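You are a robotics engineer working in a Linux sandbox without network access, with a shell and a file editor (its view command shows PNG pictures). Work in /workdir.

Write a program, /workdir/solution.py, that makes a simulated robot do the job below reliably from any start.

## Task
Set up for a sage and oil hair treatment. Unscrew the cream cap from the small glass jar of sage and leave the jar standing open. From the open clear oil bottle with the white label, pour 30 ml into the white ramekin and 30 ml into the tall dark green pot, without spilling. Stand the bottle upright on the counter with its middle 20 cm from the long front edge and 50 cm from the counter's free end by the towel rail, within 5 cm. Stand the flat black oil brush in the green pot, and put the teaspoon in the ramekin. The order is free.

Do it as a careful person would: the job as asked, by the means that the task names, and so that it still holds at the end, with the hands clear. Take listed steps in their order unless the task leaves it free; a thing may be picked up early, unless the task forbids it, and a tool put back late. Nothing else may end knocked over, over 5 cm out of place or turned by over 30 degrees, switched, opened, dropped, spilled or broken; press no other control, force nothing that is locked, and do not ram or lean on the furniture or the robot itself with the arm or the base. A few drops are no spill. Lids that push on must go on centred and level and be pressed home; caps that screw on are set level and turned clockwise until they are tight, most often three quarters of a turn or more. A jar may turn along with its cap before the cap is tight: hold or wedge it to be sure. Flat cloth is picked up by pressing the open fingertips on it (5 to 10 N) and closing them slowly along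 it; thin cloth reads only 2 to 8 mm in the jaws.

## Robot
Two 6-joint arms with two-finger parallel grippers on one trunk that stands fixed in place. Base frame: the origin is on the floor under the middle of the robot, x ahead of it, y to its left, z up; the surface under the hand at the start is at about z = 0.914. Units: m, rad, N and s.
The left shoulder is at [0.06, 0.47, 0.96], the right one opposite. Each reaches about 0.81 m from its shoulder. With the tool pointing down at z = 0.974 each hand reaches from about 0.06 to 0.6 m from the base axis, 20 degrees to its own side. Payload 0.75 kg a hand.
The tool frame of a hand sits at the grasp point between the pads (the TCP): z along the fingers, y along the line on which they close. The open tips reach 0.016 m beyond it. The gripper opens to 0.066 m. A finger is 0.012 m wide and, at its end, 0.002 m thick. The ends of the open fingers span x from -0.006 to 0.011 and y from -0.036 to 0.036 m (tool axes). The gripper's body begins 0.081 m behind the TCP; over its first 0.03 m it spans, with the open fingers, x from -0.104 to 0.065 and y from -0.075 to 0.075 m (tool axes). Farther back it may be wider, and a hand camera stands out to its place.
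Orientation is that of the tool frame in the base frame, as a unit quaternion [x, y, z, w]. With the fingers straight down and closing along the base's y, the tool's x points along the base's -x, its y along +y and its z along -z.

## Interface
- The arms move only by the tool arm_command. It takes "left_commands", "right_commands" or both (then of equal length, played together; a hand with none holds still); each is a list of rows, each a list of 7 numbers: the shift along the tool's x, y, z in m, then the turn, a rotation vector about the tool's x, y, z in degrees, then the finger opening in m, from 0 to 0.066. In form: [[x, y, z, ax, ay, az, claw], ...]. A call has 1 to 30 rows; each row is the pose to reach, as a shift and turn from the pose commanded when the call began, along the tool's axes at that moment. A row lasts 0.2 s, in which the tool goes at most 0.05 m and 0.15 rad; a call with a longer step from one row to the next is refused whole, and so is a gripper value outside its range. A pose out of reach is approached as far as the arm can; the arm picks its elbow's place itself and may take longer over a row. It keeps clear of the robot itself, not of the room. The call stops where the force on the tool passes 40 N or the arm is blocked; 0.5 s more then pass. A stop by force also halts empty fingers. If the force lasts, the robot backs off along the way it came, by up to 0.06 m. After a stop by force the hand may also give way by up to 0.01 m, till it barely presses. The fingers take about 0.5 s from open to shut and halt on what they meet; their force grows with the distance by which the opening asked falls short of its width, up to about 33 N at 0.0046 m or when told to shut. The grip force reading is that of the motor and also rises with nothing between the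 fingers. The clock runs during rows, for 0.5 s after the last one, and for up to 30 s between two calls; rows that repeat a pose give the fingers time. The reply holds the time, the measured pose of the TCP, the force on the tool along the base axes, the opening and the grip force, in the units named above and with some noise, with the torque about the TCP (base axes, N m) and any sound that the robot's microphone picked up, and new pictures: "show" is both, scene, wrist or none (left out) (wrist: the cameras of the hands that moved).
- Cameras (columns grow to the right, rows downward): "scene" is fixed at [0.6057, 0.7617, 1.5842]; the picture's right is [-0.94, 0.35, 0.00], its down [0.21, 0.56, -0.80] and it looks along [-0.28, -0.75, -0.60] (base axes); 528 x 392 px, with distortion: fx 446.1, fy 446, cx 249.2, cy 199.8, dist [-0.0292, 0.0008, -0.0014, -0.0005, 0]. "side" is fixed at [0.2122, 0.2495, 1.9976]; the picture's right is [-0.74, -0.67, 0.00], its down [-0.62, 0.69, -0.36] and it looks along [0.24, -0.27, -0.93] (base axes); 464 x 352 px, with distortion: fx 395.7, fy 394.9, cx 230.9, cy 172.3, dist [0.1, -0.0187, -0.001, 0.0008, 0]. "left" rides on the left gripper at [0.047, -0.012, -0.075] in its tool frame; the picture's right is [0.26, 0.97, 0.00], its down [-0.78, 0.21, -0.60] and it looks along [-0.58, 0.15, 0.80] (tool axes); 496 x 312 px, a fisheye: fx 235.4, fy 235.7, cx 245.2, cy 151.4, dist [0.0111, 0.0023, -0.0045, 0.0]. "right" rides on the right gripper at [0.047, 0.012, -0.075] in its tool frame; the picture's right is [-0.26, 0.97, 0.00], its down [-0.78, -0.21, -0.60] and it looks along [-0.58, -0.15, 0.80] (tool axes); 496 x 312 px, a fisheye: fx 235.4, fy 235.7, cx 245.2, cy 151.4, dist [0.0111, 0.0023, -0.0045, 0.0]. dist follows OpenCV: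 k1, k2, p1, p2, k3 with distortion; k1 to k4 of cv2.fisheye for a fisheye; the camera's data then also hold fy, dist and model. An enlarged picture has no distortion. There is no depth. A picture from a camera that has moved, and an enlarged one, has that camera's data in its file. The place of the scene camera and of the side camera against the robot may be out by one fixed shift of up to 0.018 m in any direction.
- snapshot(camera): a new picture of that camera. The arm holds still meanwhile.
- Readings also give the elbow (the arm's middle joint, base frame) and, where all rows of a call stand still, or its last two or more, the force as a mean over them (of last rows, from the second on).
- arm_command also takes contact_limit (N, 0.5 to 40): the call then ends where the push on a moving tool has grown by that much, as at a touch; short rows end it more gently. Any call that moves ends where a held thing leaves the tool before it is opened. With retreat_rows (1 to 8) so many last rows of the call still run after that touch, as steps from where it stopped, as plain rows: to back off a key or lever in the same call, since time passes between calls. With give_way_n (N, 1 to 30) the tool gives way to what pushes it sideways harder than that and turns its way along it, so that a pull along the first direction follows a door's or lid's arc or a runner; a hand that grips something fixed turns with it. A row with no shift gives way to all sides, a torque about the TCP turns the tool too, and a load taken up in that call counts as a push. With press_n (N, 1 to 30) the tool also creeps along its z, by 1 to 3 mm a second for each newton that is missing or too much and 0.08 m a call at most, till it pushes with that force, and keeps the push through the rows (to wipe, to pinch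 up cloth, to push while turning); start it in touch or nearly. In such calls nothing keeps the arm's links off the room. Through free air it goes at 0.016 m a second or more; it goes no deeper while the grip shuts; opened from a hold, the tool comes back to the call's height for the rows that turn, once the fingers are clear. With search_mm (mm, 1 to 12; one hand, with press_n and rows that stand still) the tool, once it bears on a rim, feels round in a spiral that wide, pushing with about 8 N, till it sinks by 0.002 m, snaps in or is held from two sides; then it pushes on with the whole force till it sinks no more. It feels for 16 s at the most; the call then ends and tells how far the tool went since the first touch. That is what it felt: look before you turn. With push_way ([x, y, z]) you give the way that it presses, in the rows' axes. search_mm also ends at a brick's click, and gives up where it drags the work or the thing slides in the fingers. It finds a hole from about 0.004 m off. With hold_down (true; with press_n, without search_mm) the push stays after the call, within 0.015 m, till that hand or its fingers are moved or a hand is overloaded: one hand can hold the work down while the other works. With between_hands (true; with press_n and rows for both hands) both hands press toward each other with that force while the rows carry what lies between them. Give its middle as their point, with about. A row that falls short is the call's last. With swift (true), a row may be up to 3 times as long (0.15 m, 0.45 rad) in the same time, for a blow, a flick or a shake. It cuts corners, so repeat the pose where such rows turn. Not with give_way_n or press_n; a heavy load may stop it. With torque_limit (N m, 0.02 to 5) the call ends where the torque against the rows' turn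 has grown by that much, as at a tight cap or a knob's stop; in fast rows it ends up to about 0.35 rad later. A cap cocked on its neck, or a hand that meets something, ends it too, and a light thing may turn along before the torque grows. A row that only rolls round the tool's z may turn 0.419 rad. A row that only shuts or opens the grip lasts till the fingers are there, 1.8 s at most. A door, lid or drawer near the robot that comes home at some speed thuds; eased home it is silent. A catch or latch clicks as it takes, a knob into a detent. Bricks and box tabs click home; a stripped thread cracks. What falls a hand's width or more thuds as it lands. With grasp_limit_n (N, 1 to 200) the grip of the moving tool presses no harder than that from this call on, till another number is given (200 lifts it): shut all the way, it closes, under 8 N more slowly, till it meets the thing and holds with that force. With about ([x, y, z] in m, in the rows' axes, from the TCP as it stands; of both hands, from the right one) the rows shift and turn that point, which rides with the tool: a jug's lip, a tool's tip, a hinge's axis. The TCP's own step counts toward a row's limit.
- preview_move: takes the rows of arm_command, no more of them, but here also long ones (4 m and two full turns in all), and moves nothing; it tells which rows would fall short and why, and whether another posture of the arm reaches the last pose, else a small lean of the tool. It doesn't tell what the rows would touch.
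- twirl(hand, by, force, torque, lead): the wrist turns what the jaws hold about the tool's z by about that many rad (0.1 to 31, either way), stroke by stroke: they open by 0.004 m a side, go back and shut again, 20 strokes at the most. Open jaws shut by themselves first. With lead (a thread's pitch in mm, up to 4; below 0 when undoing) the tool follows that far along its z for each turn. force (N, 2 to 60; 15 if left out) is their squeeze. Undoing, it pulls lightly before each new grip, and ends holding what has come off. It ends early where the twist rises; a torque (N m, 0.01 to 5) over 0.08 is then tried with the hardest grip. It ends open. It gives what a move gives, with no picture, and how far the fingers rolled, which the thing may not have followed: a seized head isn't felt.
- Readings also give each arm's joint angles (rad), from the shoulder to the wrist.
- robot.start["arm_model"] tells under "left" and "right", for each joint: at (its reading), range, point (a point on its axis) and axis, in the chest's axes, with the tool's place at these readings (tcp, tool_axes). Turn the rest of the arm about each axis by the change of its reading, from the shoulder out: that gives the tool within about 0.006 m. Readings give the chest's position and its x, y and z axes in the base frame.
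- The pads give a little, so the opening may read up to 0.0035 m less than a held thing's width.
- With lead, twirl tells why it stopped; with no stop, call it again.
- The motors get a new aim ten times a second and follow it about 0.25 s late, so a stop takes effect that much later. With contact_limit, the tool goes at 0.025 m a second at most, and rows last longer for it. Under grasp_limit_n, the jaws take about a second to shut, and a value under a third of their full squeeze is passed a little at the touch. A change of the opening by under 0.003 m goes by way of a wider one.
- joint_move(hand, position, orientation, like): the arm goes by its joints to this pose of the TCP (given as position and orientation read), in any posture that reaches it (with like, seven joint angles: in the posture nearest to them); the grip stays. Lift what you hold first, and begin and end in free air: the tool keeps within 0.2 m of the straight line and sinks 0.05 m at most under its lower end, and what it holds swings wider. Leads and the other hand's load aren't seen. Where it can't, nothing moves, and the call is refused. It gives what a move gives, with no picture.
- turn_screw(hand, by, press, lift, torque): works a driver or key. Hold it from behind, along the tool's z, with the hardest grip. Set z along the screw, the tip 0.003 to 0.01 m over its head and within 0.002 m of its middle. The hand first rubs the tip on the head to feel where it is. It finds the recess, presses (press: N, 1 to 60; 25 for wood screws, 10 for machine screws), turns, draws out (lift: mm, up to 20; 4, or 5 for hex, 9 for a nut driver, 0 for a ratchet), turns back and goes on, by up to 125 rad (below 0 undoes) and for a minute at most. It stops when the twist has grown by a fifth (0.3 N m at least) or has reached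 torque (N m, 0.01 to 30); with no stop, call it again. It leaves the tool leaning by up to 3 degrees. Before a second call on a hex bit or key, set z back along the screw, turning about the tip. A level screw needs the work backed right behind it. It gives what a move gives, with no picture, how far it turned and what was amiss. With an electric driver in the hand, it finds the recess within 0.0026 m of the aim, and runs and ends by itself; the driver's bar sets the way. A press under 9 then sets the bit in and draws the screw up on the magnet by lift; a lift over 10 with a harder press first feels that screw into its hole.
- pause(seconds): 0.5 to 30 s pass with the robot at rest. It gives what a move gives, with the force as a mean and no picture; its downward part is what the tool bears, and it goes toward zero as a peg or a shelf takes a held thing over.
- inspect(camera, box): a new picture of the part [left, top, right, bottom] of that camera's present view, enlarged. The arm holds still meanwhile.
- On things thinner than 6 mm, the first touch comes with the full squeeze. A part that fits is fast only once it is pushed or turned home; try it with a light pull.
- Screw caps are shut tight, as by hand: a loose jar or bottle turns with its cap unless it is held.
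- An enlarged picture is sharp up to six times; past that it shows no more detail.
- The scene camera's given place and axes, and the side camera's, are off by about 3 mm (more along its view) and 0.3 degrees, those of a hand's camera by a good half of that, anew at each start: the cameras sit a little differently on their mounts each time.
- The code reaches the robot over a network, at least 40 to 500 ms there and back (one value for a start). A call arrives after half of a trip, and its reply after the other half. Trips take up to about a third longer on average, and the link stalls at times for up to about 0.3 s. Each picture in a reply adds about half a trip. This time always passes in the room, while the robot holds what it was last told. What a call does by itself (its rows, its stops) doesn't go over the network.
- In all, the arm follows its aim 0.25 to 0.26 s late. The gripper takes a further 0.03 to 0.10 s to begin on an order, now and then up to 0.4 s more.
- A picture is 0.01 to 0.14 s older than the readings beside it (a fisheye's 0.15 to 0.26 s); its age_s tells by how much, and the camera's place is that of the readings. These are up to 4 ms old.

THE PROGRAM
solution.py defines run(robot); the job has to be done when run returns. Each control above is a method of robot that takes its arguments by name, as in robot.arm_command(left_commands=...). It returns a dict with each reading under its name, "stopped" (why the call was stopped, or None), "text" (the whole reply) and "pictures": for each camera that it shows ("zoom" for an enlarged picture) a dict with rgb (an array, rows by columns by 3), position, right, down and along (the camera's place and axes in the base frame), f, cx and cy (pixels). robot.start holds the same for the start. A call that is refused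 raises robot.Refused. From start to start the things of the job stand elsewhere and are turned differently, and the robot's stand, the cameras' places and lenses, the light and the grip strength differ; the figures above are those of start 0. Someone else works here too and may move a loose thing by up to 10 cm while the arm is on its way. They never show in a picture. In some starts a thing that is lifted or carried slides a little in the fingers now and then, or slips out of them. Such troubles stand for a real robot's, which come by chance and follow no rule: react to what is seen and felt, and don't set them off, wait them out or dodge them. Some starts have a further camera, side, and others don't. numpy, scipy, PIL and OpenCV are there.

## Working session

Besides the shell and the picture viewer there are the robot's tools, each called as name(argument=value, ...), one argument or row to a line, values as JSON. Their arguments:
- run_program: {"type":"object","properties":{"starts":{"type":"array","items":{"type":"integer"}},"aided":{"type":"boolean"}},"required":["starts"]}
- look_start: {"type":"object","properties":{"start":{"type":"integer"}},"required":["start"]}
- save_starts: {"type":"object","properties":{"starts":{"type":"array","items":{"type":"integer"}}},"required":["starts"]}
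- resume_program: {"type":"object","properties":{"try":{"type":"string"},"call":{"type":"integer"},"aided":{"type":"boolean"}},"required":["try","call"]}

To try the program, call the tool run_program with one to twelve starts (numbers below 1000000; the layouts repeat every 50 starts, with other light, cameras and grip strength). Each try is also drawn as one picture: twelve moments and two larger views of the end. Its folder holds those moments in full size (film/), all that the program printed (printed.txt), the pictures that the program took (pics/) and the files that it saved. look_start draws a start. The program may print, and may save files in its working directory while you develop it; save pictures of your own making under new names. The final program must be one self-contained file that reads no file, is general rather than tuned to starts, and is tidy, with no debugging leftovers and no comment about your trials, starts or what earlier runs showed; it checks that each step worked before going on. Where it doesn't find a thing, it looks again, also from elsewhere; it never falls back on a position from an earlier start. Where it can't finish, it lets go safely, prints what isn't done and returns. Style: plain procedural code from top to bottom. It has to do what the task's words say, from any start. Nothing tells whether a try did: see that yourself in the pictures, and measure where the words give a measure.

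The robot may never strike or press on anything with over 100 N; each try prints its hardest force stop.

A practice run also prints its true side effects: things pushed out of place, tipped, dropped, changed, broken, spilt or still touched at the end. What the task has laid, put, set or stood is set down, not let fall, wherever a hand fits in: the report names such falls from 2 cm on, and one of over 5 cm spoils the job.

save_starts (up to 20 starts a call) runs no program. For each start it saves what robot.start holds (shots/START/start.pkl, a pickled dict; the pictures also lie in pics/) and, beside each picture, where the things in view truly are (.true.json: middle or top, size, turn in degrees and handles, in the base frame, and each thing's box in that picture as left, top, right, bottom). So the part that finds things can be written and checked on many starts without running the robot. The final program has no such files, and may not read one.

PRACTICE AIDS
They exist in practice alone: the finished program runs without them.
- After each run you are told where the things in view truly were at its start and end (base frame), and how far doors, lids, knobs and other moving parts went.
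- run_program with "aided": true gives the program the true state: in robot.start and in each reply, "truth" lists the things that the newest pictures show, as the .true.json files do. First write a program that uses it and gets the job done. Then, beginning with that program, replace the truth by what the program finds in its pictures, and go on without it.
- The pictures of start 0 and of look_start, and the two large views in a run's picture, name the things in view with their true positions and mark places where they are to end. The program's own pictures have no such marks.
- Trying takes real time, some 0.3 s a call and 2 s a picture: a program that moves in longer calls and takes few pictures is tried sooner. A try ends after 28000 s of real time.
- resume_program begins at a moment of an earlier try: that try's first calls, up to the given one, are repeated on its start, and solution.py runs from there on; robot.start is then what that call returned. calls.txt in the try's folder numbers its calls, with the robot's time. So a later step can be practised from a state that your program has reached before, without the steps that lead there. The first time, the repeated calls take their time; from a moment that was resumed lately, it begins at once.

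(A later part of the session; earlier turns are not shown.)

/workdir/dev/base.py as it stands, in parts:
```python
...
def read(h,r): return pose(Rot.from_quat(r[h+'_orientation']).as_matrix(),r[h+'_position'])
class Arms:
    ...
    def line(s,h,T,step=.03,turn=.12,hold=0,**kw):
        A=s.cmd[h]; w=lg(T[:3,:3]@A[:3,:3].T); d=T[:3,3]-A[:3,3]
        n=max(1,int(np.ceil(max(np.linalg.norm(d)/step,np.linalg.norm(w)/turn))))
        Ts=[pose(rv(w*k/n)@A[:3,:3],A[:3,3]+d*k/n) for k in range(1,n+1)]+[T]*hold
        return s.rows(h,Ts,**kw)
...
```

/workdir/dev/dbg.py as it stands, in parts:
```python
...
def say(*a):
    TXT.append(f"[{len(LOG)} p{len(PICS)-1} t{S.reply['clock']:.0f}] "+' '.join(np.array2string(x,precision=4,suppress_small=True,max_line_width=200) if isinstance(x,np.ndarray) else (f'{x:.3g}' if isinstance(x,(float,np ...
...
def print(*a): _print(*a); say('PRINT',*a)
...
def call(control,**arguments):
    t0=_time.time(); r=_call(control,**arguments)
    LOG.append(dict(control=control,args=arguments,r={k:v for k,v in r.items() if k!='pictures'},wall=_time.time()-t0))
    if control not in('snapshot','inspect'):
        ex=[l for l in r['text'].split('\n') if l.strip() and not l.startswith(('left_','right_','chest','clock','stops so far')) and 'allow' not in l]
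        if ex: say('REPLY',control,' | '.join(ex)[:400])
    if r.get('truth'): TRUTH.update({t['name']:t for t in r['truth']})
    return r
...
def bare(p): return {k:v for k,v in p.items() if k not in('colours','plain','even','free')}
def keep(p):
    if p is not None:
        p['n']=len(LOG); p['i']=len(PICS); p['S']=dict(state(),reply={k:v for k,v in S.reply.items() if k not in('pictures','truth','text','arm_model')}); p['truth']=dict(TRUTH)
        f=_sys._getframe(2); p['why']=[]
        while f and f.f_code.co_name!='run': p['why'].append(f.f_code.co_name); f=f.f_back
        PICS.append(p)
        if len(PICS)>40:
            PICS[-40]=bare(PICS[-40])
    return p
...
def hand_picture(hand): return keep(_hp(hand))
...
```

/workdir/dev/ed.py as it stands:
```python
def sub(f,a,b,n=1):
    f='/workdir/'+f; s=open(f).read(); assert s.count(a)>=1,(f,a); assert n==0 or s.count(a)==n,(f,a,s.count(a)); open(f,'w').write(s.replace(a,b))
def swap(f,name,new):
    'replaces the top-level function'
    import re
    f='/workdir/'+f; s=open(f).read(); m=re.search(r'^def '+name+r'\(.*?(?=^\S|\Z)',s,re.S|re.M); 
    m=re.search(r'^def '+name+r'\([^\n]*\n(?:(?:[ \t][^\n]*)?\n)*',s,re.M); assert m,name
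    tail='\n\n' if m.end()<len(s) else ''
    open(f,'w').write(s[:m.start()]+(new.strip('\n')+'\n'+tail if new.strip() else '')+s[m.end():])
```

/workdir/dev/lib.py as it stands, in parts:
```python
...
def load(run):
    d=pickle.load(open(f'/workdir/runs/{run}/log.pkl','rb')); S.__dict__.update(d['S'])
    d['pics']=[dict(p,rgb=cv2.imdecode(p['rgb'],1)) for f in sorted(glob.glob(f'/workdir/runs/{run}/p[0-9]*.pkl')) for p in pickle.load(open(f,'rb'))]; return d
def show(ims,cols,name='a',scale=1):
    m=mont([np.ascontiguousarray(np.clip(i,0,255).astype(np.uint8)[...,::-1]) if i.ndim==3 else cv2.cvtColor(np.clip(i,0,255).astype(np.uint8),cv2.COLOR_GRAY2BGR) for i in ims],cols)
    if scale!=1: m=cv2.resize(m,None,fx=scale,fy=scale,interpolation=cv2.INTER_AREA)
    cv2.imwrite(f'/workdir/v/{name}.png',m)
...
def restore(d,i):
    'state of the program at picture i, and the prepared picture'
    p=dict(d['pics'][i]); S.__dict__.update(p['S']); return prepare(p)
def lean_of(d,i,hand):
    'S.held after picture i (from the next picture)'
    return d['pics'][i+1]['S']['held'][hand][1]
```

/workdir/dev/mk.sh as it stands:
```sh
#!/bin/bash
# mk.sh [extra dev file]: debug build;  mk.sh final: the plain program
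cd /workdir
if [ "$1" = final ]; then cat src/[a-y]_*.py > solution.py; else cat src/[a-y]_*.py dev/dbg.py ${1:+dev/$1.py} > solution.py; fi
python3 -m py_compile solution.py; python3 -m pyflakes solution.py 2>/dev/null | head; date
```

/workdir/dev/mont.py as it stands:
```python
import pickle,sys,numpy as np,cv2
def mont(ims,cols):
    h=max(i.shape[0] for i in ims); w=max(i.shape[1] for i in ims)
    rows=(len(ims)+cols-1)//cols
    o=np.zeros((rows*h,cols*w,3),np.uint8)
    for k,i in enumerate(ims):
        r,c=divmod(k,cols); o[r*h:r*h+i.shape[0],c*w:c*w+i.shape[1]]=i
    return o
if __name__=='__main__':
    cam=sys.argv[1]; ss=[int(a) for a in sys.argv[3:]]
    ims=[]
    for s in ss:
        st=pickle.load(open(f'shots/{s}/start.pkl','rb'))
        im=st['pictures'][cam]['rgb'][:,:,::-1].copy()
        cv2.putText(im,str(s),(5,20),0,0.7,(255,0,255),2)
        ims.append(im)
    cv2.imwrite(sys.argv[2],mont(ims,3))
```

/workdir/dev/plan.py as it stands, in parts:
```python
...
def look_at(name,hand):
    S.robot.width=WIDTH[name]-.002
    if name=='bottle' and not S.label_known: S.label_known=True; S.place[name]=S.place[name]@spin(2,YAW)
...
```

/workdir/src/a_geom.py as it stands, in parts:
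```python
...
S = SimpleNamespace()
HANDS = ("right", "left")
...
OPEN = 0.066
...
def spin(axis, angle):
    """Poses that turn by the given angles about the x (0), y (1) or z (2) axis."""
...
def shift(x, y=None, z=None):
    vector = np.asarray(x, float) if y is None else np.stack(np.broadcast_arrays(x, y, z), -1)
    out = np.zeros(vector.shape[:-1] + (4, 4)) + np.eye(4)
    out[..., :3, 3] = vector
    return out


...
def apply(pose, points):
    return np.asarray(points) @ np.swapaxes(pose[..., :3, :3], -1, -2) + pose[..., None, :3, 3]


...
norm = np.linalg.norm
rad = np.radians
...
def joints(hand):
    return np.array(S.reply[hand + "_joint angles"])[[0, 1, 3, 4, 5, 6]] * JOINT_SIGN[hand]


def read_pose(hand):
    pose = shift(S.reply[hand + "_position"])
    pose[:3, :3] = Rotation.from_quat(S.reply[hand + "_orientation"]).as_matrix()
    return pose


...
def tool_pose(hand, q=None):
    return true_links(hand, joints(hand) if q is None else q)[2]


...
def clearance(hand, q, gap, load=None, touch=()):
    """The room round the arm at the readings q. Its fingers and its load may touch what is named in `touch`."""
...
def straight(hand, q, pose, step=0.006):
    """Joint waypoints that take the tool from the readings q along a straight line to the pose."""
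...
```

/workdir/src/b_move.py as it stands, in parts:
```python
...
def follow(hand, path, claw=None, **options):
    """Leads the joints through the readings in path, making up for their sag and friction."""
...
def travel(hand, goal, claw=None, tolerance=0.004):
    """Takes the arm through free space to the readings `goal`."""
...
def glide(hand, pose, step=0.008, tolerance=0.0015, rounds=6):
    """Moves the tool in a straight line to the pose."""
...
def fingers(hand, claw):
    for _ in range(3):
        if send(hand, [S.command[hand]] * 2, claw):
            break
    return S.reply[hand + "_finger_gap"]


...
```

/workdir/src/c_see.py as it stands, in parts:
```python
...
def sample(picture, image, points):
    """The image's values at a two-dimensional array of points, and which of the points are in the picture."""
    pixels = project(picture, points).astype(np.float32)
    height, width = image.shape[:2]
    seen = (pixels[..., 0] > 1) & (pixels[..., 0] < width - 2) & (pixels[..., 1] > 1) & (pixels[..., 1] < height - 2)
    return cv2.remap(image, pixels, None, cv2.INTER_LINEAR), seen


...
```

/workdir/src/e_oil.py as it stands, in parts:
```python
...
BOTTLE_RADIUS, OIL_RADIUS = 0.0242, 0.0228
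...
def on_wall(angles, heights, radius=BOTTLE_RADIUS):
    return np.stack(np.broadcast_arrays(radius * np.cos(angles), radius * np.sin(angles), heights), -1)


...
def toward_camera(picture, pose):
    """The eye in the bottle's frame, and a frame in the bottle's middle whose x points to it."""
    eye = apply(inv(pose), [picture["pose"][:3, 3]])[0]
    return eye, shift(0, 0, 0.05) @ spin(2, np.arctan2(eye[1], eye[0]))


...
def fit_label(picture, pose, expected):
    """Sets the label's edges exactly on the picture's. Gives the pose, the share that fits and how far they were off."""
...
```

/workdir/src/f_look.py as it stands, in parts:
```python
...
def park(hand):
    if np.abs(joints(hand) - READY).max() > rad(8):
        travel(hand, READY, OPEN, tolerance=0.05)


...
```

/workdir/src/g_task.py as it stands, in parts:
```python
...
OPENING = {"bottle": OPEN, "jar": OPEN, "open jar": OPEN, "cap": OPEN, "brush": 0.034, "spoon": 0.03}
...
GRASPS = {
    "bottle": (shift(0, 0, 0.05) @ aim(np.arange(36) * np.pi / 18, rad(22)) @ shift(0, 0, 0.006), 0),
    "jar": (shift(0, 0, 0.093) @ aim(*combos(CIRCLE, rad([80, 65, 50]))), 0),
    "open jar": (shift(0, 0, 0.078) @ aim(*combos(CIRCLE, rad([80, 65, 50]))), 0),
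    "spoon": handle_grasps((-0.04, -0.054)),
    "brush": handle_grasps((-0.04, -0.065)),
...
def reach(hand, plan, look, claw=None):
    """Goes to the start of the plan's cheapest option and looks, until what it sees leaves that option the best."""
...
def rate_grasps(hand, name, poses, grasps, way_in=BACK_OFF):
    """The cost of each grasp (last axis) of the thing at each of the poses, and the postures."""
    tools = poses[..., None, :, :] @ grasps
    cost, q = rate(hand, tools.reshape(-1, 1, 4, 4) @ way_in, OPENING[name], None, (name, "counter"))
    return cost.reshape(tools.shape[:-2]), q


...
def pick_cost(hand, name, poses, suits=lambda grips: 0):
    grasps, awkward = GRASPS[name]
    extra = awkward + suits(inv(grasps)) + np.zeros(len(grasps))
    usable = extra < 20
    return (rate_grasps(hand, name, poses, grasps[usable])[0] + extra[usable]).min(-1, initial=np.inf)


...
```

```bash
cd /workdir/runs && grep -vE '  reg ' 012_start39/trace.txt | awk '/POURED/{c++} {print}' | sed -n '/stand the bottle/,$p' | cut -c1-220 | head -60; head -c 600 012_start39/trace.txt | tail -c 100; grep survey 012_start39/trace.txt | cut -c1-500
```

```text
[134 p53 t289] ===== stand the bottle at its place
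[138 p56 t297]    fit label 0.953 0.821 d[0.8, 0.3, -0.2] r[-0.2, 0.3, 0.4]
[138 p56 t297]    fit bottle [56] 0.905 1 d[0.8, 0.2, -0.2] r[-0.4, 0.4, 0.4]
[138 p56 t297]    fit bottle [56] 0.905 1 d[0.0, 0.0, 0.0] r[0.0, 0.0, 0.0]
[138 p56 t297]    fit label 0.953 0.0457 d[0.1, 0.2, 0.0] r[0.2, -0.1, 0.1]
[138 p56 t297] in_hand left bottle d[0.8, 0.3, -0.2] r[-0.2, 0.3, 0.4] gap 0.0432 true[0, 5, 5] yaw3 tilt1/1
[140 p58 t297] reach left [[-67, 25, 95, -99, -62, 70], [-67, 28, 96, -97, -62, 64]]
[146 p58 t307]  glide left False [ 0.8 -0.8  6.8]
[147 p58 t308]  glide left False [-0.2  0.3 -6.9]
[148 p58 t310] fingers left 0.066 0.0659 z 0.0493 F [-0.3  0.8  0. ]
[153 p61 t320] look_over MOVED bottle d[4.4, -16.8, 0.0] r[0.0, 0.0, -0.0] true[4, 22, 0] yaw4 tilt0/0
[157 p62 t331]    fit bottle [62] 0.73 1 d[4.0, 4.1, 2.0] r[0.0, 0.0, 19.2]
[157 p62 t331]    fit bottle [62] 0.587 1 d[0.5, 0.5, -0.5] r[0.0, 0.0, 2.3]
[158 p63 t331]    fit bottle [63] 0.67 1 d[0.2, -0.1, 0.0] r[0.0, 0.0, 0.0]
[158 p63 t331] check_place bottle d[0.2, -0.1, 0.0] r[0.0, 0.0, -0.0] true[4, 22, 0] yaw4 tilt0/0
[158 p63 t331]    fit bottle [62] 0.731 1 d[3.8, 4.2, 2.1] r[0.0, 0.0, 18.4]
[158 p63 t331]    fit bottle [62] 0.572 1 d[0.9, 0.6, -0.7] r[0.0, 0.0, 2.6]
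[158 p63 t331] look_at bottle right d[0.2, -0.1, 0.0] r[0.0, 0.0, -0.0] true[4, 22, 0] yaw4 tilt0/0
[158 p63 t331] reach right [[76, 33, 81, -81, 51, 101], [70, 43, 69, -80, 46, 97]]
[165 p63 t344]  glide right False [-0.2 -0.8 11.2]
[166 p63 t344]  glide right False [-0.   1.4 -6. ]
[167 p63 t346] fingers right 0 0.0463 z 0.0543 F [ 7.8 21.7 -0.2]
[170 p64 t350]    fit label 0.413 0.717 d[1.1, 2.4, -0.1] r[0.4, -0.6, -3.7]
[170 p64 t350]    fit bottle [64] 0.67 1 d[-1.4, 1.1, -2.7] r[-0.4, 0.4, 14.9]
[170 p64 t350]    fit bottle [64] 0.703 1 d[-1.2, -0.6, -0.1] r[-0.5, 1.0, -0.1]
[170 p64 t350]    fit label 0.665 0.296 d[2.3, 1.4, -0.3] r[1.1, -1.9, -0.0]
[170 p64 t350] in_hand right bottle d[-0.6, 2.1, -3.2] r[0.3, -0.3, 14.8] gap 0.0463 true[-15, -11, -5] yaw-8 tilt1/0
[177 p67 t358]    fit label 0.676 0.349 d[-1.2, -0.5, 0.2] r[-0.1, 0.7, -0.3]
[177 p67 t358]    fit bottle [67] 0.761 1 d[-1.9, -1.1, 0.2] r[-0.5, 1.4, -0.2]
[177 p67 t358]    fit bottle [67] 0.763 1 d[0.0, 0.0, 0.0] r[-0.0, 0.1, -0.1]
[177 p67 t358]    fit label 0.667 0.214 d[0.7, 0.6, 0.0] r[0.4, -0.8, -0.1]
[177 p67 t358] in_hand right bottle d[-1.2, -0.5, 0.2] r[-0.1, 0.7, -0.3] gap 0.0463 true[-17, 2, -4] yaw-8 tilt0/0
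[178 p68 t358] reach right [[50, 33, 78, -74, 68, 103], [50, 36, 80, -76, 67, 107]]
[184 p68 t368]  glide right True [-0.2  0.5 -0.3]
[185 p68 t369] fingers right 0.066 0.066 z 0.0552 F [-5.8 -6.5  2. ]
[188 p69 t377]    fit bottle [69] 0.167 1 d[-3.5, -6.4, 0.0] r[0.0, 0.0, 0.0]
[188 p69 t377]    fit bottle [69] 0.402 1 d[0.0, -2.9, 0.0] r[0.0, 0.0, 0.0]
[188 p69 t377]    fit bottle [69] 0.287 0.787 d[6.3, 3.6, 0.0] r[0.0, 0.0, 0.0]
[188 p69 t377]    fit bottle [69] 0.126 1 d[1.7, -7.7, 0.0] r[0.0, 0.0, 0.0]
[188 p69 t377] PRINT While trying to stand the bottle at its place: the bottle is no longer where it was.
[190 p71 t377]    fit bottle [70, 71] 0.494 1 d[-0.1, -6.3, 0.0] r[0.0, 0.0, 0.0]
[190 p71 t377]    fit bottle [70, 71] 0.196 1 d[2.6, -5.1, 0.0] r[0.0, 0.0, 0.0]
[190 p71 t377]    fit bottle [70, 71] 0.281 1 d[0.9, -7.6, 0.0] r[0.0, 0.0, 0.0]
Traceback (most recent call last):
  File "solution.py", line 1891, in logged
    try: step(*a)
         ~~~~^^^^
  File "solution.py", line 1620, in stand_bottle
    fetch(hand, "bottle")
    ~~~~~^^^^^^^^^^^^^^^^
  File "solution.py", line 1487, in fetch
    need(name)
    ~~~~^^^^^^
  File "solution.py", line 1762, in need
    search(name)
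    ~~~~~~^^^^^^
  File "solution.py", line 1863, in g
    before=state(); r=f(*a,**k); after(before,r,*a,**k); return r
                      ~^^^^^^^^
  File "solution.py", line 1252, in search
8 -2.2]
[24 p12 t47]   reg left 0.87 410 [-1.8  0.4 -0.1] [ 0.1 -0.2  0.3]
[26 p13 t52]   reg left 0[0 p-1 t0] ===== survey the counter
[35 p18 t76] survey ['scene'] 0.347 0.327 [-0.003 -0.004] ['pot true[1, 3, 0] yaw130 tilt0/0', 'ramekin true[1, -2, 0] yaw170 tilt0/0', 'jar true[4, -9, 0] yaw-129 tilt0/0', 'bottle true[2, -5, 0] yaw-61 tilt0/0', 'brush true[0, 1, 0] yaw-0 tilt0/0', 'spoon true[-1, -1, 0] yaw0 tilt0/0'] [array([-0.3, -0.5,  0.3,  0.6,  0.3,  2.1]), array([-0.1, -0.2,  0.1,  0.7,  0.5, -3. ])]
```

```bash
cd /workdir/runs && grep -vE '  reg |   fit ' 012_start48/trace.txt | grep -B3 -A2 -E 'REPLY' | cut -c1-260 | head -70
```

```text
[45 p22 t99]  glide left True [0.  0.4 0.2]
[46 p22 t101] fingers left 0 0.0434 z 0.0495 F [-6.7 10.3  2.7]
[53 p23 t108] in_hand left bottle d[3.0, -2.3, 1.7] r[-0.6, 0.0, -0.0] gap 0.0434 true[3, 0, 4] yaw-34 tilt1/1
[56 p25 t113] REPLY arm_command stopped in row 5 (left hand): the force on the tool passed its limit at 40 N (the readings are from after the stop); the commanded pose is now the measured one
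[57 p25 t115] REPLY arm_command stopped in row 5 (left hand): the force on the tool passed its limit at 40 N (the readings are from after the stop); the commanded pose is now the measured one
[58 p25 t117] REPLY arm_command stopped in row 6 (left hand): the force on the tool passed its limit at 40 N (the readings are from after the stop); the commanded pose is now the measured one
[62 p26 t161] in_hand left bottle d[-0.8, -2.0, 0.7] r[-1.2, -0.3, 0.0] gap 0.0432 true[-3, 5, 2] yaw-34 tilt1/1
[64 p28 t161] reach left [[-27, 15, 111, 79, -44, -61], [-27, 19, 112, 74, -45, -54]]
--
[154 p62 t341] ===== stand the bottle at its place
[159 p65 t351] in_hand left bottle d[1.8, -1.8, -0.9] r[-0.1, -0.9, 14.4] gap 0.0442 true[-1, 2, 4] yaw3 tilt1/1
[161 p67 t351] reach left [[-50, 58, 34, 12, 21, -20], [-50, 59, 38, 17, 16, -25]]
[164 p67 t357] REPLY arm_command stopped in row 1 (left hand): the force on the tool passed its limit at 40 N (the readings are from after the stop); the commanded pose is now the measured one
[167 p67 t360] REPLY arm_command stopped in row 1 (left hand): the force on the tool passed its limit at 40 N (the readings are from after the stop); the commanded pose is now the measured one
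[172 p67 t367]  glide left True [ 0.7 -0.2  4.5]
[173 p67 t368]  glide left True [-0.6 -0.  -3.7]
```

```bash
cd /workdir/runs && grep -vE '  reg |   fit ' 012_start33/trace.txt | cut -c1-330 | head -60; grep -A14 Traceback 012_start43/trace.txt | head -40
```

```text
[0 p-1 t0] ===== survey the counter
[35 p18 t82] survey ['scene'] 0.345 0.274 [-0.005 -0.006] ['pot true[1, -5, 0] yaw-19 tilt0/0', 'ramekin true[-1, -3, 0] yaw-135 tilt0/0', 'jar true[-4, -6, 0] yaw112 tilt0/0', 'bottle true[-5, -3, 0] yaw81 tilt0/0', 'brush true[-2, -2, 0] yaw-1 tilt0/0', 'spoon true[-3, -3, 0] yaw0 tilt0/0'] [array([-0.5, -0.2,  0.2, -0.2,  2.1
[35 p18 t82] ===== pour 30 ml into the ramekin
[36 p19 t82] PRINT While trying to pour 30 ml into the ramekin: the right hand has no room or reach.
[37 p20 t82] PRINT While trying to pour 30 ml into the ramekin: the right hand has no room or reach.
[38 p21 t82] PRINT While trying to pour 30 ml into the ramekin: the right hand has no room or reach.
[38 p21 t82] ===== pour 30 ml into the pot
[39 p22 t82] PRINT While trying to pour 30 ml into the pot: the right hand has no room or reach.
[40 p23 t82] PRINT While trying to pour 30 ml into the pot: the right hand has no room or reach.
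[41 p24 t82] PRINT While trying to pour 30 ml into the pot: the right hand has no room or reach.
[41 p24 t82] ===== stand the bottle at its place
[42 p25 t82] check_place bottle d[1.0, 0.1, 0.0] r[0.0, 0.0, 0.0] true[-4, -3, 0] yaw81 tilt0/0
Traceback (most recent call last):
  File "solution.py", line 1891, in logged
    try: step(*a)
         ~~~~^^^^
  File "solution.py", line 1762, in need
    search(name)
    ~~~~~~^^^^^^
  File "solution.py", line 1863, in g
    before=state(); r=f(*a,**k); after(before,r,*a,**k); return r
                      ~^^^^^^^^
  File "solution.py", line 1252, in search
    pictures += look(spot)
                ~~~~^^^^^^
  File "solution.py", line 1231, in look_down_on
    cost, q = rate(hand, poses[:, None], OPEN)
--
Traceback (most recent call last):
  File "solution.py", line 1891, in logged
    try: step(*a)
         ~~~~^^^^
  File "solution.py", line 1762, in need
    search(name)
    ~~~~~~^^^^^^
  File "solution.py", line 1863, in g
    before=state(); r=f(*a,**k); after(before,r,*a,**k); return r
                      ~^^^^^^^^
  File "solution.py", line 1252, in search
    pictures += look(spot)
                ~~~~^^^^^^
  File "solution.py", line 1231, in look_down_on
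    cost, q = rate(hand, poses[:, None], OPEN)
--
Traceback (most recent call last):
  File "solution.py", line 1891, in logged
    try: step(*a)
         ~~~~^^^^
  File "solution.py", line 1577, in pour
    need(name)
    ~~~~^^^^^^
  File "solution.py", line 1762, in need
```

```bash
cd /workdir && cat > /tmp/jumps.py <<'E'
import pickle,glob,numpy as np,sys
names=['sage jar','coconut oil bottle','oil dish','brush pot','oil brush','teaspoon','spice jar lid']
for f in sorted(glob.glob('/workdir/runs/%s/log.pkl'%sys.argv[1])):
    d=pickle.load(open(f,'rb')); last={t['name']:(np.array(t['centre']),0) for t in d['start'].get('truth',[]) if 'centre' in t}
    out=[]
    for n,l in enumerate(d['log']):
        r=l['r']
        for t in r.get('truth') or []:
            if t['name'] in names:
                c=np.array(t['centre'])
                if t['name'] in last:
                    p,m=last[t['name']]
                    near=min(np.linalg.norm(np.array(x['r'][h+'_position'])-p) for x in d['log'][m:n+1] for h in('left','right') if h+'_position' in x['r']) if any('left_position' in x['r'] for x in d['log'][m:n+1]) else 9
                    shut=any(x['r'].get(h+'_finger_force',0)>8 and np.linalg.norm(np.array(x['r'][h+'_position'])-p)<.13 for x in d['log'][m:n+1] for h in('left','right') if h+'_position' in x['r'])
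                    if np.linalg.norm(c-p)>.006 and not shut: out.append((t['name'],m+1,n+1,((c-p)*1000).round().tolist(),round(near,3)))
                last[t['name']]=(c,n)
    print(f.split('/')[-2],out)
E
python3 /tmp/jumps.py '0*'; grep -vE '  reg ' runs/012_start26/trace.txt | sed -n '/stand the brush/,$p' | cut -c1-200 | head -40
```

```text
006_start0 []
006_start3 []
007_start13 []
007_start3 []
007_start7 []
008_start0 [('coconut oil bottle', 48, 49, [-76.0, 216.0, -21.0], np.float64(0.239))]
008_start3 [('coconut oil bottle', 48, 49, [16.0, 240.0, -4.0], np.float64(0.25))]
011_start1 []
011_start10 []
011_start11 []
011_start12 []
011_start14 []
011_start15 []
011_start2 []
011_start4 []
011_start5 []
011_start6 []
011_start8 []
011_start9 []
012_start16 [('coconut oil bottle', 94, 95, [-57.0, 137.0, 38.0], np.float64(0.171)), ('coconut oil bottle', 132, 133, [-96.0, 86.0, 76.0], np.float64(0.156)), ('coconut oil bottle', 162, 163, [108.0, -348.0, -57.0], np.float64(0.347)), ('teaspoon', 195, 196, [136.0, -8.0, 97.0], np.float64(0.138)), ('sage jar', 231, 232, [-186.0, 247.0, 2.0], np.float64(0.315)), ('spice jar lid', 231, 232, [-186.0, 248.0, 2.0], np.float64(0.311)), ('sage jar', 328, 329, [182.0, -240.0, 11.0], np.float64(0.302)), ('oil brush', 362, 363, [-81.0, -89.0, 179.0], np.float64(0.24))]
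012_start26 [('coconut oil bottle', 51, 52, [-125.0, 173.0, 30.0], np.float64(0.227)), ('coconut oil bottle', 95, 96, [162.0, -332.0, -43.0], np.float64(0.358)), ('spice jar lid', 214, 215, [54.0, -114.0, -97.0], np.float64(0.15)), ('oil brush', 256, 257, [-53.0, -6.0, 0.0], np.float64(0.046))]
012_start39 [('coconut oil bottle', 50, 51, [-126.0, 208.0, -1.0], np.float64(0.249)), ('coconut oil bottle', 83, 84, [117.0, -66.0, 38.0], np.float64(0.143)), ('coconut oil bottle', 109, 110, [-107.0, 184.0, 70.0], np.float64(0.212)), ('coconut oil bottle', 159, 160, [12.0, 12.0, 0.0], np.float64(0.031)), ('coconut oil bottle', 164, 165, [8.0, 9.0, 0.0], np.float64(0.024)), ('coconut oil bottle', 172, 173, [137.0, -269.0, 8.0], np.float64(0.288)), ('teaspoon', 206, 207, [169.0, 67.0, 89.0], np.float64(0.217)), ('coconut oil bottle', 225, 226, [-26.0, -87.0, -47.0], np.float64(0.182)), ('sage jar', 241, 242, [-206.0, 229.0, 0.0], np.float64(0.313)), ('coconut oil bottle', 241, 242, [-36.0, 11.0, 0.0], np.float64(0.244)), ('spice jar lid', 241, 242, [-206.0, 231.0, 0.0], np.float64(0.311)), ('spice jar lid', 291, 292, [87.0, -74.0, -92.0], np.float64(0.142)), ('sage jar', 325, 326, [218.0, -219.0, 13.0], np.float64(0.31)), ('oil brush', 363, 364, [92.0, -107.0, 182.0], np.float64(0.262)), ('coconut oil bottle', 382, 383, [18.0, 21.0, 0.0], np.float64(0.072)), ('coconut oil bottle', 389, 390, [17.0, 13.0, 11.0], np.float64(0.075)), ('coconut oil bottle', 390, 391, [-2.0, -4.0, -10.0], np.float64(0.071)), ('coconut oil bottle', 393, 394, [0.0, -54.0, -1.0], np.float64(0.039))]
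012_start48 [('coconut oil bottle', 90, 91, [63.0, -139.0, 24.0], np.float64(0.148)), ('coconut oil bottle', 126, 127, [-91.0, 277.0, 89.0], np.float64(0.309)), ('coconut oil bottle', 156, 157, [33.0, -387.0, -59.0], np.float64(0.392)), ('teaspoon', 194, 195, [106.0, -7.0, 140.0], np.float64(0.149)), ('sage jar', 237, 238, [-100.0, 151.0, -2.0], np.float64(0.186)), ('spice jar lid', 237, 238, [-99.0, 150.0, -2.0], np.float64(0.179)), ('sage jar', 330, 331, [102.0, -152.0, 2.0], np.float64(0.185)), ('oil brush', 371, 372, [132.0, -84.0, 186.0], np.float64(0.287))]
012_start5 [('coconut oil bottle', 55, 56, [-164.0, 162.0, -7.0], np.float64(0.22)), ('coconut oil bottle', 110, 111, [19.0, 166.0, 74.0], np.float64(0.162)), ('coconut oil bottle', 141, 142, [-110.0, -166.0, -55.0], np.float64(0.233)), ('coconut oil bottle', 172, 173, [134.0, -71.0, 9.0], np.float64(0.145)), ('teaspoon', 210, 211, [85.0, -45.0, 80.0], np.float64(0.132)), ('spice jar lid', 297, 298, [84.0, -79.0, -90.0], np.float64(0.141)), ('oil brush', 367, 368, [51.0, -108.0, 177.0], np.float64(0.249))]
012_start7 [('coconut oil bottle', 77, 78, [-35.0, 231.0, 42.0], np.float64(0.24)), ('coconut oil bottle', 135, 136, [124.0, 180.0, 89.0], np.float64(0.231)), ('coconut oil bottle', 163, 164, [35.0, -314.0, 5.0], np.float64(0.324)), ('spice jar lid', 310, 311, [5.0, -165.0, -99.0], np.float64(0.188)), ('oil brush', 375, 376, [96.0, -118.0, 177.0], np.float64(0.261))]
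[249 p73 t678] ===== stand the brush in the pot
[254 p75 t689] look_at brush left d[-1.6, -0.4, 0.0] r[0.0, 0.0, -0.6] true[-10, 4, 0] yaw0 tilt0/0
[254 p75 t689] reach left [[-23, 42, 40, -21, 81, 61], [-25, 47, 45, -21, 72, 62]]
[264 p75 t705]  glide left True [-0.   1.8  2.7]
[265 p75 t706]  glide left True [ 1.5 -2.2  1.8]
[266 p75 t708] fingers left 0 0 z 0.0194 F [ 9.3 -3.6  4.8]
[266 p75 t708] PRINT While trying to stand the brush in the pot: the fingers missed the brush.
[267 p75 t709] fingers left 0.025 0.0251 z 0.0189 F [-16.4   7.6  -2.6]
[271 p77 t717]    fit brush [77] 0.948 0.971 d[-2.6, -0.6, 0.0] r[0.0, 0.0, 0.9]
[271 p77 t717]    fit brush [77] 0.687 0.923 d[-0.6, -0.4, 0.0] r[0.0, 0.0, 0.9]
[271 p77 t717] look_over MOVED brush d[1.8, 54.4, 0.0] r[0.0, 0.0, -1.5] true[-11, 4, 0] yaw-0 tilt0/0
[271 p77 t717] PRINT While trying to stand the brush in the pot: the left hand has no room or reach.
[272 p78 t717] PRINT While trying to stand the brush in the pot: the right hand has no room or reach.
[272 p78 t717] ===== pour 30 ml into the ramekin
[272 p78 t717] ===== pour 30 ml into the pot
[272 p78 t717] ===== stand the bottle at its place
[273 p79 t717]    fit bottle [79] 0.793 1 d[0.1, -0.0, 0.0] r[0.0, 0.0, 0.0]
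[273 p79 t717] check_place bottle d[0.1, -0.0, 0.0] r[0.0, 0.0, 0.0] true[-8, 0, 0] yaw-97 tilt0/0
[273 p79 t717] ===== put the teaspoon in the ramekin
[276 p81 t739] look_at spoon right d[1.2, 0.5, 0.0] r[0.0, 0.0, -0.5] true[-10, -1, 0] yaw-1 tilt0/0
[276 p81 t739] reach right [[56, 37, 49, 5, 82, 146], [57, 40, 55, 5, 72, 146]]
[281 p81 t753]  glide right False [-0.7 -1.7  6. ]
[282 p81 t754]  glide right True [ 0.9  0.3 -3.7]
[283 p81 t756] fingers right 0 0.0072 z 0.023 F [ -7.3 -11.4  -0.8]
[285 p82 t758]    fit spoon [82] 0.833 0.194 d[0.2, -0.5, -3.7] r[-0.1, 5.5, -0.5]
[285 p82 t758] in_hand right spoon d[0.2, -0.5, -3.7] r[-0.1, 5.5, -0.5] gap 0.0072 true[-12, -1, -4] yaw-0 tilt6/4
[292 p84 t779]    fit spoon [84] 0.885 0.167 d[-0.1, -1.0, -0.1] r[-0.0, 0.7, -0.1]
[292 p84 t779] in_hand right spoon d[-0.1, -1.0, -0.1] r[-0.0, 0.7, -0.1] gap 0.0072 true[-11, 5, -6] yaw-3 tilt36/29
[293 p85 t779]    fit ramekin [85, 84] 0.91 0.756 d[0.5, -1.0, 0.0] r[0.0, 0.0, 0.0]
[293 p85 t779] check_place ramekin d[0.5, -1.0, 0.0] r[0.0, 0.0, 0.0] true[-10, 4, 0] yaw-72 tilt0/0
[293 p85 t779] reach right [[46, 42, 39, -12, 58, -138], [46, 41, 50, -14, 48, -135]]
[305 p85 t798]  glide right True [ 1.6 -0.6  1.3]
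[306 p85 t799]  glide right True [-0.3  0.7 -3.1]
[307 p85 t801] fingers right 0.03 0.0302 z 0.0759 F [-10.6 -13.1  -3.3]
[311 p86 t814] ===== unscrew the jar's cap
[312 p87 t814]    fit cap [87] 0.985 0.76 d[0.1, -0.2, 0.0] r[0.0, 0.0, 0.0]
[312 p87 t814] check_place cap d[0.1, -0.2, 0.0] r[0.0, 0.0, 0.0] true[-9, 3, 0] yaw21 tilt0/0
[312 p87 t814] ===== put the jar back
[313 p88 t814]    fit open jar [88] 0.657 1 d[0.1, -0.0, 0.0] r[0.0, 0.0, 0.0]
[313 p88 t814] check_place open jar d[0.1, -0.0, 0.0] r[0.0, 0.0, -0.0] true[-8, 1, 0] yaw162 tilt0/0
```

```bash
cd /workdir && cat > /tmp/f48.py <<'E'
exec(open('/workdir/dev/lib.py').read())
d=load('012_start48'); L=d['log']
restore(d,25)
print({k:v[:3,3].round(3) for k,v in S.place.items()},S.edge,S.end)
for n in list(range(52,62))+list(range(160,174)):
    l=L[n]; r=l['r']
    if l['control']!='arm_command': continue
    S.reply=r
    i=[p['i'] for p in d['pics'] if p['n']<=n][-1]; S.__dict__.update({k:v for k,v in d['pics'][i+1]['S'].items() if k!='reply'})
    print(n+1,len(l['args']['left_commands']),np.degrees(joints('left')).round(),tool_pose('left')[:3,3].round(3),r['left_contact_force'],r['left_wrist_torque'],'clear',clearance('left',joints('left')[None],.046,S.held.get('left')).round(3),bool(r['stopped']))
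E
python3 /tmp/f48.py; cat runs/012_start48/printed.txt | head; ls runs/012_start48
```

```text
{'pot': array([0.544, 0.176, 0.914]), 'ramekin': array([0.572, 0.054, 0.914]), 'jar': array([ 0.498, -0.25 ,  0.914]), 'brush': array([0.4  , 0.25 , 0.914]), 'spoon': array([ 0.428, -0.002,  0.914])} 0.3485 0.38050000000000006
56 26 [-55.  61.  30.  60.  54. -75.] [ 0.572 -0.038  0.972] [-12.7, 17.6, -5.0] [-0.1, -0.17, -0.27] clear [0.002] True
57 30 [-55.  60.  33.  61.  52. -75.] [ 0.576 -0.036  0.974] [-17.5, 26.5, -1.5] [-0.1, -0.18, -0.34] clear [0.004] True
58 30 [-54.  59.  36.  61.  50. -75.] [ 0.58  -0.032  0.969] [-18.5, 28.3, -1.3] [-0.15, -0.21, -0.36] clear [-0.001] True
59 30 [-40.  32.  73.  80.   8. -80.] [0.591 0.033 1.056] [11.3, -11.4, -9.6] [0.08, 0.04, 0.38] clear [0.034] False
60 30 [-34.  19.  90.  87. -30. -81.] [0.491 0.043 1.073] [16.3, -12.9, -4.5] [0.06, -0.05, 0.42] clear [0.05] False
61 27 [-27.  15. 110.  81. -44. -63.] [0.441 0.113 0.99 ] [-0.4, -1.8, 4.2] [0.34, -0.06, 0.34] clear [0.02] False
162 1 [-50.  58.  34.  12.  21. -19.] [ 0.554 -0.121  0.979] [14.6, -16.6, -1.5] [0.07, 0.13, 0.01] clear [-0.002] False
163 1 [-51.  58.  34.  14.  21. -21.] [ 0.552 -0.123  0.983] [-2.1, 5.3, -6.9] [0.25, 0.28, 0.1] clear [0.001] False
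164 1 [-50.  58.  34.  12.  20. -20.] [ 0.553 -0.124  0.987] [0.6, -0.2, -0.2] [0.01, -0.15, 0.0] clear [0.001] True
165 1 [-50.  58.  34.  12.  21. -19.] [ 0.553 -0.123  0.986] [13.7, -15.9, -3.5] [-0.33, -0.15, -0.07] clear [-0.] False
166 1 [-50.  58.  34.  13.  21. -20.] [ 0.554 -0.122  0.985] [16.2, -20.6, -2.4] [0.36, 0.35, 0.09] clear [-0.002] False
167 1 [-50.  58.  35.  12.  21. -19.] [ 0.552 -0.122  0.981] [2.7, -4.1, 0.8] [0.03, -0.05, -0.03] clear [-0.] True
168 1 [-50.  58.  34.  12.  21. -19.] [ 0.552 -0.123  0.984] [4.5, -6.6, -6.2] [0.24, 0.26, 0.07] clear [0.] False
169 3 [-50.  58.  37.  15.  18. -22.] [ 0.553 -0.122  0.971] [9.0, -15.9, 1.5] [0.27, 0.27, 0.1] clear [-0.001] False
170 1 [-50.  58.  36.  16.  18. -23.] [ 0.555 -0.122  0.979] [-4.3, 4.9, -0.7] [0.21, 0.1, 0.04] clear [-0.002] False
171 1 [-50.  58.  37.  15.  17. -22.] [ 0.554 -0.121  0.97 ] [3.2, -5.9, 3.4] [0.25, 0.3, 0.1] clear [-0.002] False
172 5 [-50.  59.  38.  16.  16. -23.] [ 0.554 -0.122  0.96 ] [2.4, -2.7, 7.7] [0.39, 0.4, 0.1] clear [-0.001] False
173 1 [-50.  59.  37.  16.  17. -24.] [ 0.554 -0.122  0.961] [-8.4, 13.5, -4.5] [-0.29, -0.23, -0.13] clear [-0.001] False
174 2 [-50.  59.  37.  17.  17. -24.] [ 0.554 -0.122  0.962] [-7.1, 11.3, -3.8] [-0.33, -0.2, -0.12] clear [-0.002] False
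All done.
calls.txt
film
film.png
log.pkl
p00.pkl
p01.pkl
p02.pkl
p03.pkl
p04.pkl
p05.pkl
pics
printed.txt
solution.py
trace.txt
```

```bash
cd /workdir && cat > /tmp/b1.py <<'E'
exec(open('/workdir/dev/lib.py').read())
ims=[]
for run in ('012_start7','012_start26','012_start48','012_start39'):
    d=load(run)
    idx=[p['i'] for p in d['pics'] if p['camera'] in HANDS and ('look_at' in p['why']) and 'pick' in p['why'] and p['S']['place'].get('bottle') is not None and ('pour' in p['why'] or 'stand_bottle' in p['why'])]
    print(run,idx)
    i=idx[0] if run!='012_start39' else idx[-1] if 0 else 62 if run=='012_start39' else idx[0]
    j=[p['i'] for p in d['pics'] if p['i']>i and p['camera'] in HANDS and 'look_in_hand' in p['why']][0]
    ims+= [d['pics'][i]['rgb'],d['pics'][j]['rgb']]
show(ims,2)
E
python3 /tmp/b1.py
```

```text
012_start7 [20, 26, 42]
012_start26 [20, 21]
012_start48 [22, 31]
012_start39 [21, 30, 62, 121]
```

View /workdir/v/a.png

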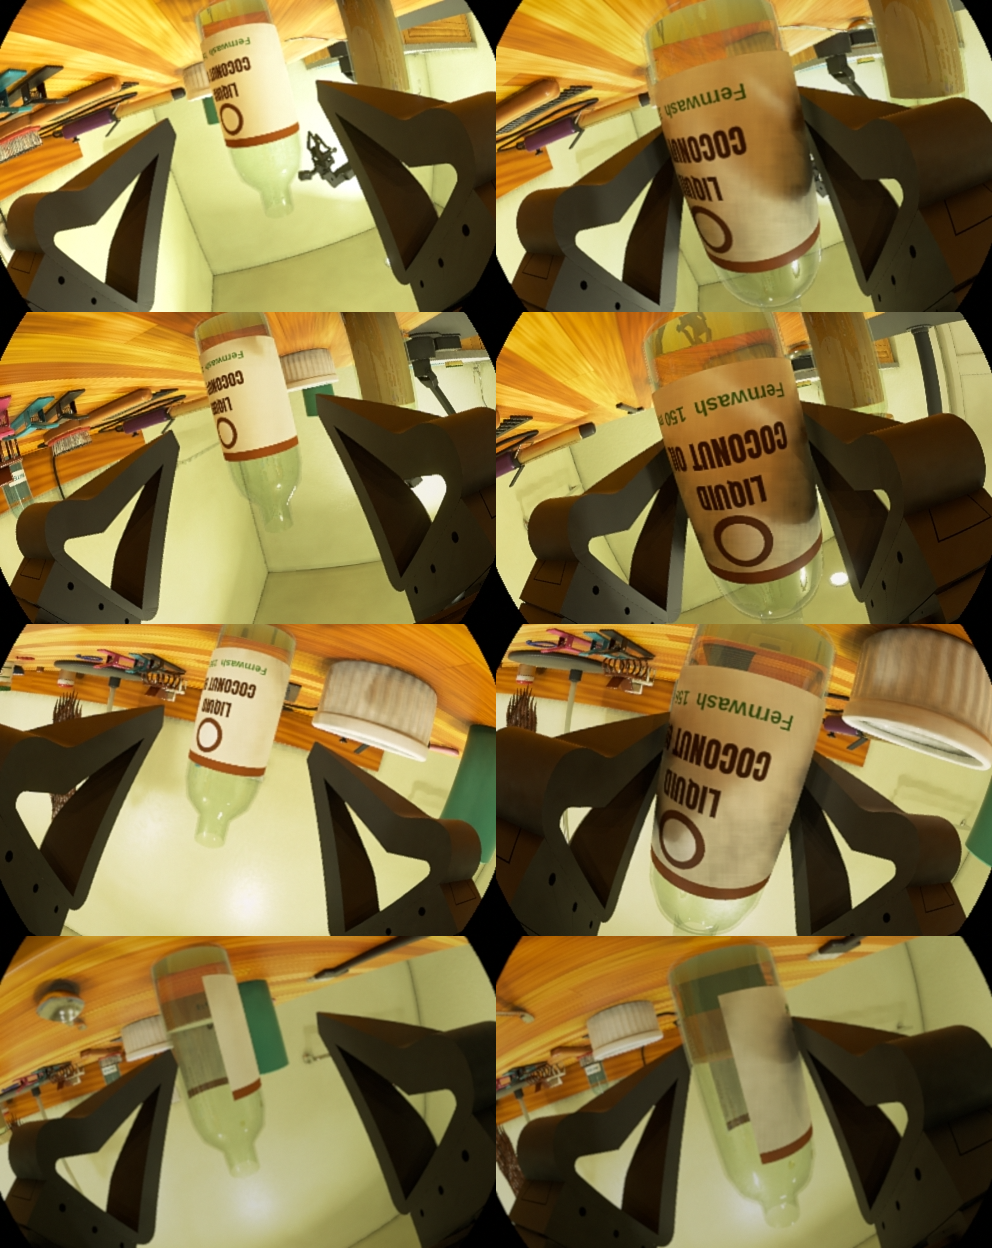

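```bash
cd /workdir && cat > /tmp/b2.py <<'E'
exec(open('/workdir/dev/lib.py').read())
ims=[]
for run,i in (('012_start26',22),('012_start26',30),('012_start7',21),('012_start48',23)):
    d=load(run); 
    while d['pics'][i]['camera'] not in HANDS or not d['pics'][i]['S']['held']: i+=1
    p=restore(d,i); h=p['camera']
    pose=tool_pose(h)@lean_of(d,i,h); t=p['truth']['coconut oil bottle']
    pose=pose@spin(2,rad(t['yaw'])-np.arctan2(pose[1,0],pose[0,0]))
    pose,q,m=fit_label(p,pose,pose); print(run,i,q,m)
    A=rad(270+np.arange(-120,120.1,.4)); Z=np.arange(.09,.015,-.000169)
    im,seen=sample(p,p['rgb'],apply(pose,on_wall(A[None],Z[:,None])))
    eye=toward_camera(p,pose)[0]; vis=np.cos(A-np.arctan2(eye[1],eye[0]))>BOTTLE_RADIUS/norm(eye[:2])
    im=im*vis[None,:,None]; im=np.ascontiguousarray(im.astype(np.uint8))
    for a in range(-120,121,30): cv2.line(im,(int((a+120)/.4),0),(int((a+120)/.4),12),(0,255,255),1)
    for z in np.arange(.02,.091,.01): cv2.line(im,(0,int((.09-z)/.000169)),(15,int((.09-z)/.000169)),(0,255,255),1)
    ims.append(im)
show(ims,2)
E
python3 /tmp/b2.py
```

```text
012_start26 22 0.9619812478577423 0.00011402674213702132
012_start26 30 0.9293396314857165 0.00019336617787464033
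012_start7 21 0.9675707984958134 4.030376444243052e-05
012_start48 23 0.9160153045734601 8.151639857614381e-05
```

View /workdir/v/a.png

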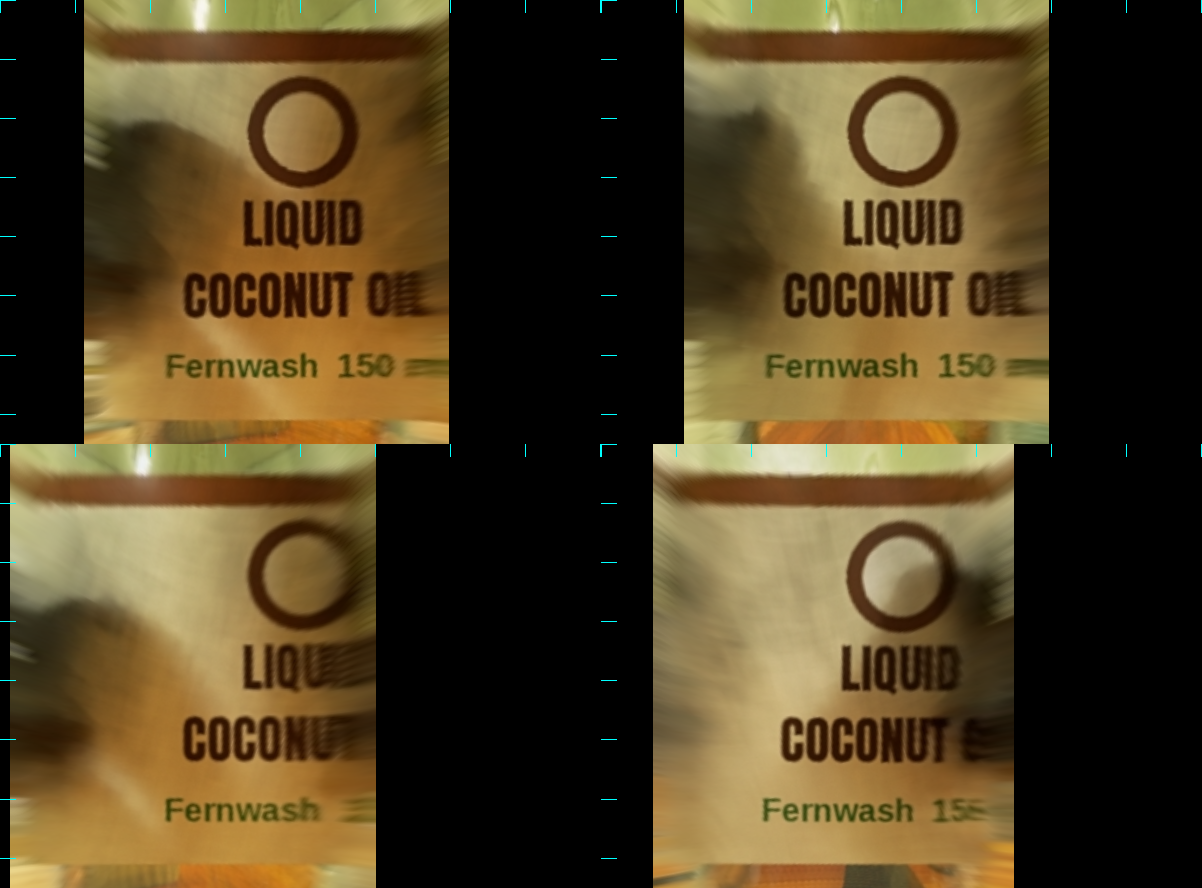

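```bash
cd /workdir && cp -r src dev/src_bak4 && cat > dev/exp_press.py <<'E'
def _exp():
    # side looks at the bottle
    grasps=GRASPS['bottle'][0]
    for hand in HANDS:
        cost,q=rate_grasps(hand,'bottle',S.place['bottle'],grasps)
        ok=np.nonzero(cost<6)[0]
        for k in ok[np.unique(np.linspace(0,len(ok)-1,min(3,len(ok))).astype(int))] if len(ok) else []:
            try:
                travel(hand,q[k,0],OPEN); hand_picture(hand); say('SIDE',hand,k)
            except GiveUp as e: say('skip',e)
        park(hand)
def _press():
    for name in ('spoon','brush'):
        hand=min(HANDS,key=lambda h:pick_cost(h,name,S.place[name]))
        grasps,awk=GRASPS[name]
        def plan():
            cost,q=rate_grasps(hand,name,S.place[name],grasps); return cost+awk,q
        best,_=reach(hand,plan,lambda:look_at(name,hand),OPENING[name])
        target=S.place[name]@grasps[best]
        def z(): return round((tool_pose(hand)[2,3]-target[2,3])*1000,1)
        def rel(): return ((tool_pose(hand)[:3,3]-target[:3,3])*1000).round(1)
        glide(hand,target@shift(0,0,-.015)); hand_picture(hand)
        for mode,force in (('press',2),('press',4),('contact',6),('steps',0)):
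            glide(hand,shift(0,0,.011)@target,step=.004)
            down=(-read_pose(hand)[2,:3]).tolist(); say('BEFORE',name,hand,mode,force,rel(),np.array(S.reply[hand+'_contact_force']),np.degrees(joints(hand)).round())
            if mode=='press':
                for n in (3,3):
                    r=call('arm_command',**{hand+'_commands':[[0,0,0,0,0,0,OPENING[name]]]*n},press_n=force,push_way=down)
                    say('PRESSED',rel(),np.array(r[hand+'_contact_force']))
            elif mode=='contact':
                follow(hand,straight(hand,joints(hand),shift(0,0,-.008)@target,.003),contact_limit=force)
                say('CONTACT',rel(),np.array(S.reply[hand+'_contact_force']))
            else:
                path=straight(hand,joints(hand),shift(0,0,-.01)@target,.003)
                here=joints(hand)
                for a,b in zip([here]+path,path):
                    follow(hand,[joints(hand)+b-a]); say('STEP',rel(),np.array(S.reply[hand+'_contact_force']))
            glide(hand,shift(0,0,.025)@target,step=.004,rounds=0); say('UP',rel())
        glide(hand,shift(0,0,.011)@target,step=.004)
        down=(-read_pose(hand)[2,:3]).tolist()
        r=call('arm_command',**{hand+'_commands':[[0,0,0,0,0,0,OPENING[name]]]*4+[[0,0,0,0,0,0,0]]*3},press_n=3,push_way=down); S.claw[hand]=0
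        say('SHUT',rel(),r[hand+'_finger_gap'],np.array(r[hand+'_contact_force'])); hand_picture(hand)
        fingers(hand,OPENING[name]); glide(hand,target@shift(0,0,-.07),tolerance=.01); park(hand)
_attempt2=attempt
def attempt(text,step,*a,**kw):
    if text.startswith('survey'):
        r=_attempt2(text,step,*a,**kw); _attempt2('exp side',_exp,tries=1); _attempt2('exp press',_press,tries=1); return False
def NO_SIDE(robot): return False
E
python3 - <<'E'
exec(open('/workdir/dev/ed.py').read())
sub('dev/dbg.py',"if len(PICS)>40:\n            PICS[-40]=bare(PICS[-40])","if len(PICS)>24:\n            PICS[-24]=bare(PICS[-24])")
E
bash dev/mk.sh exp_press
```

```text
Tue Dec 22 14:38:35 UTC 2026
```

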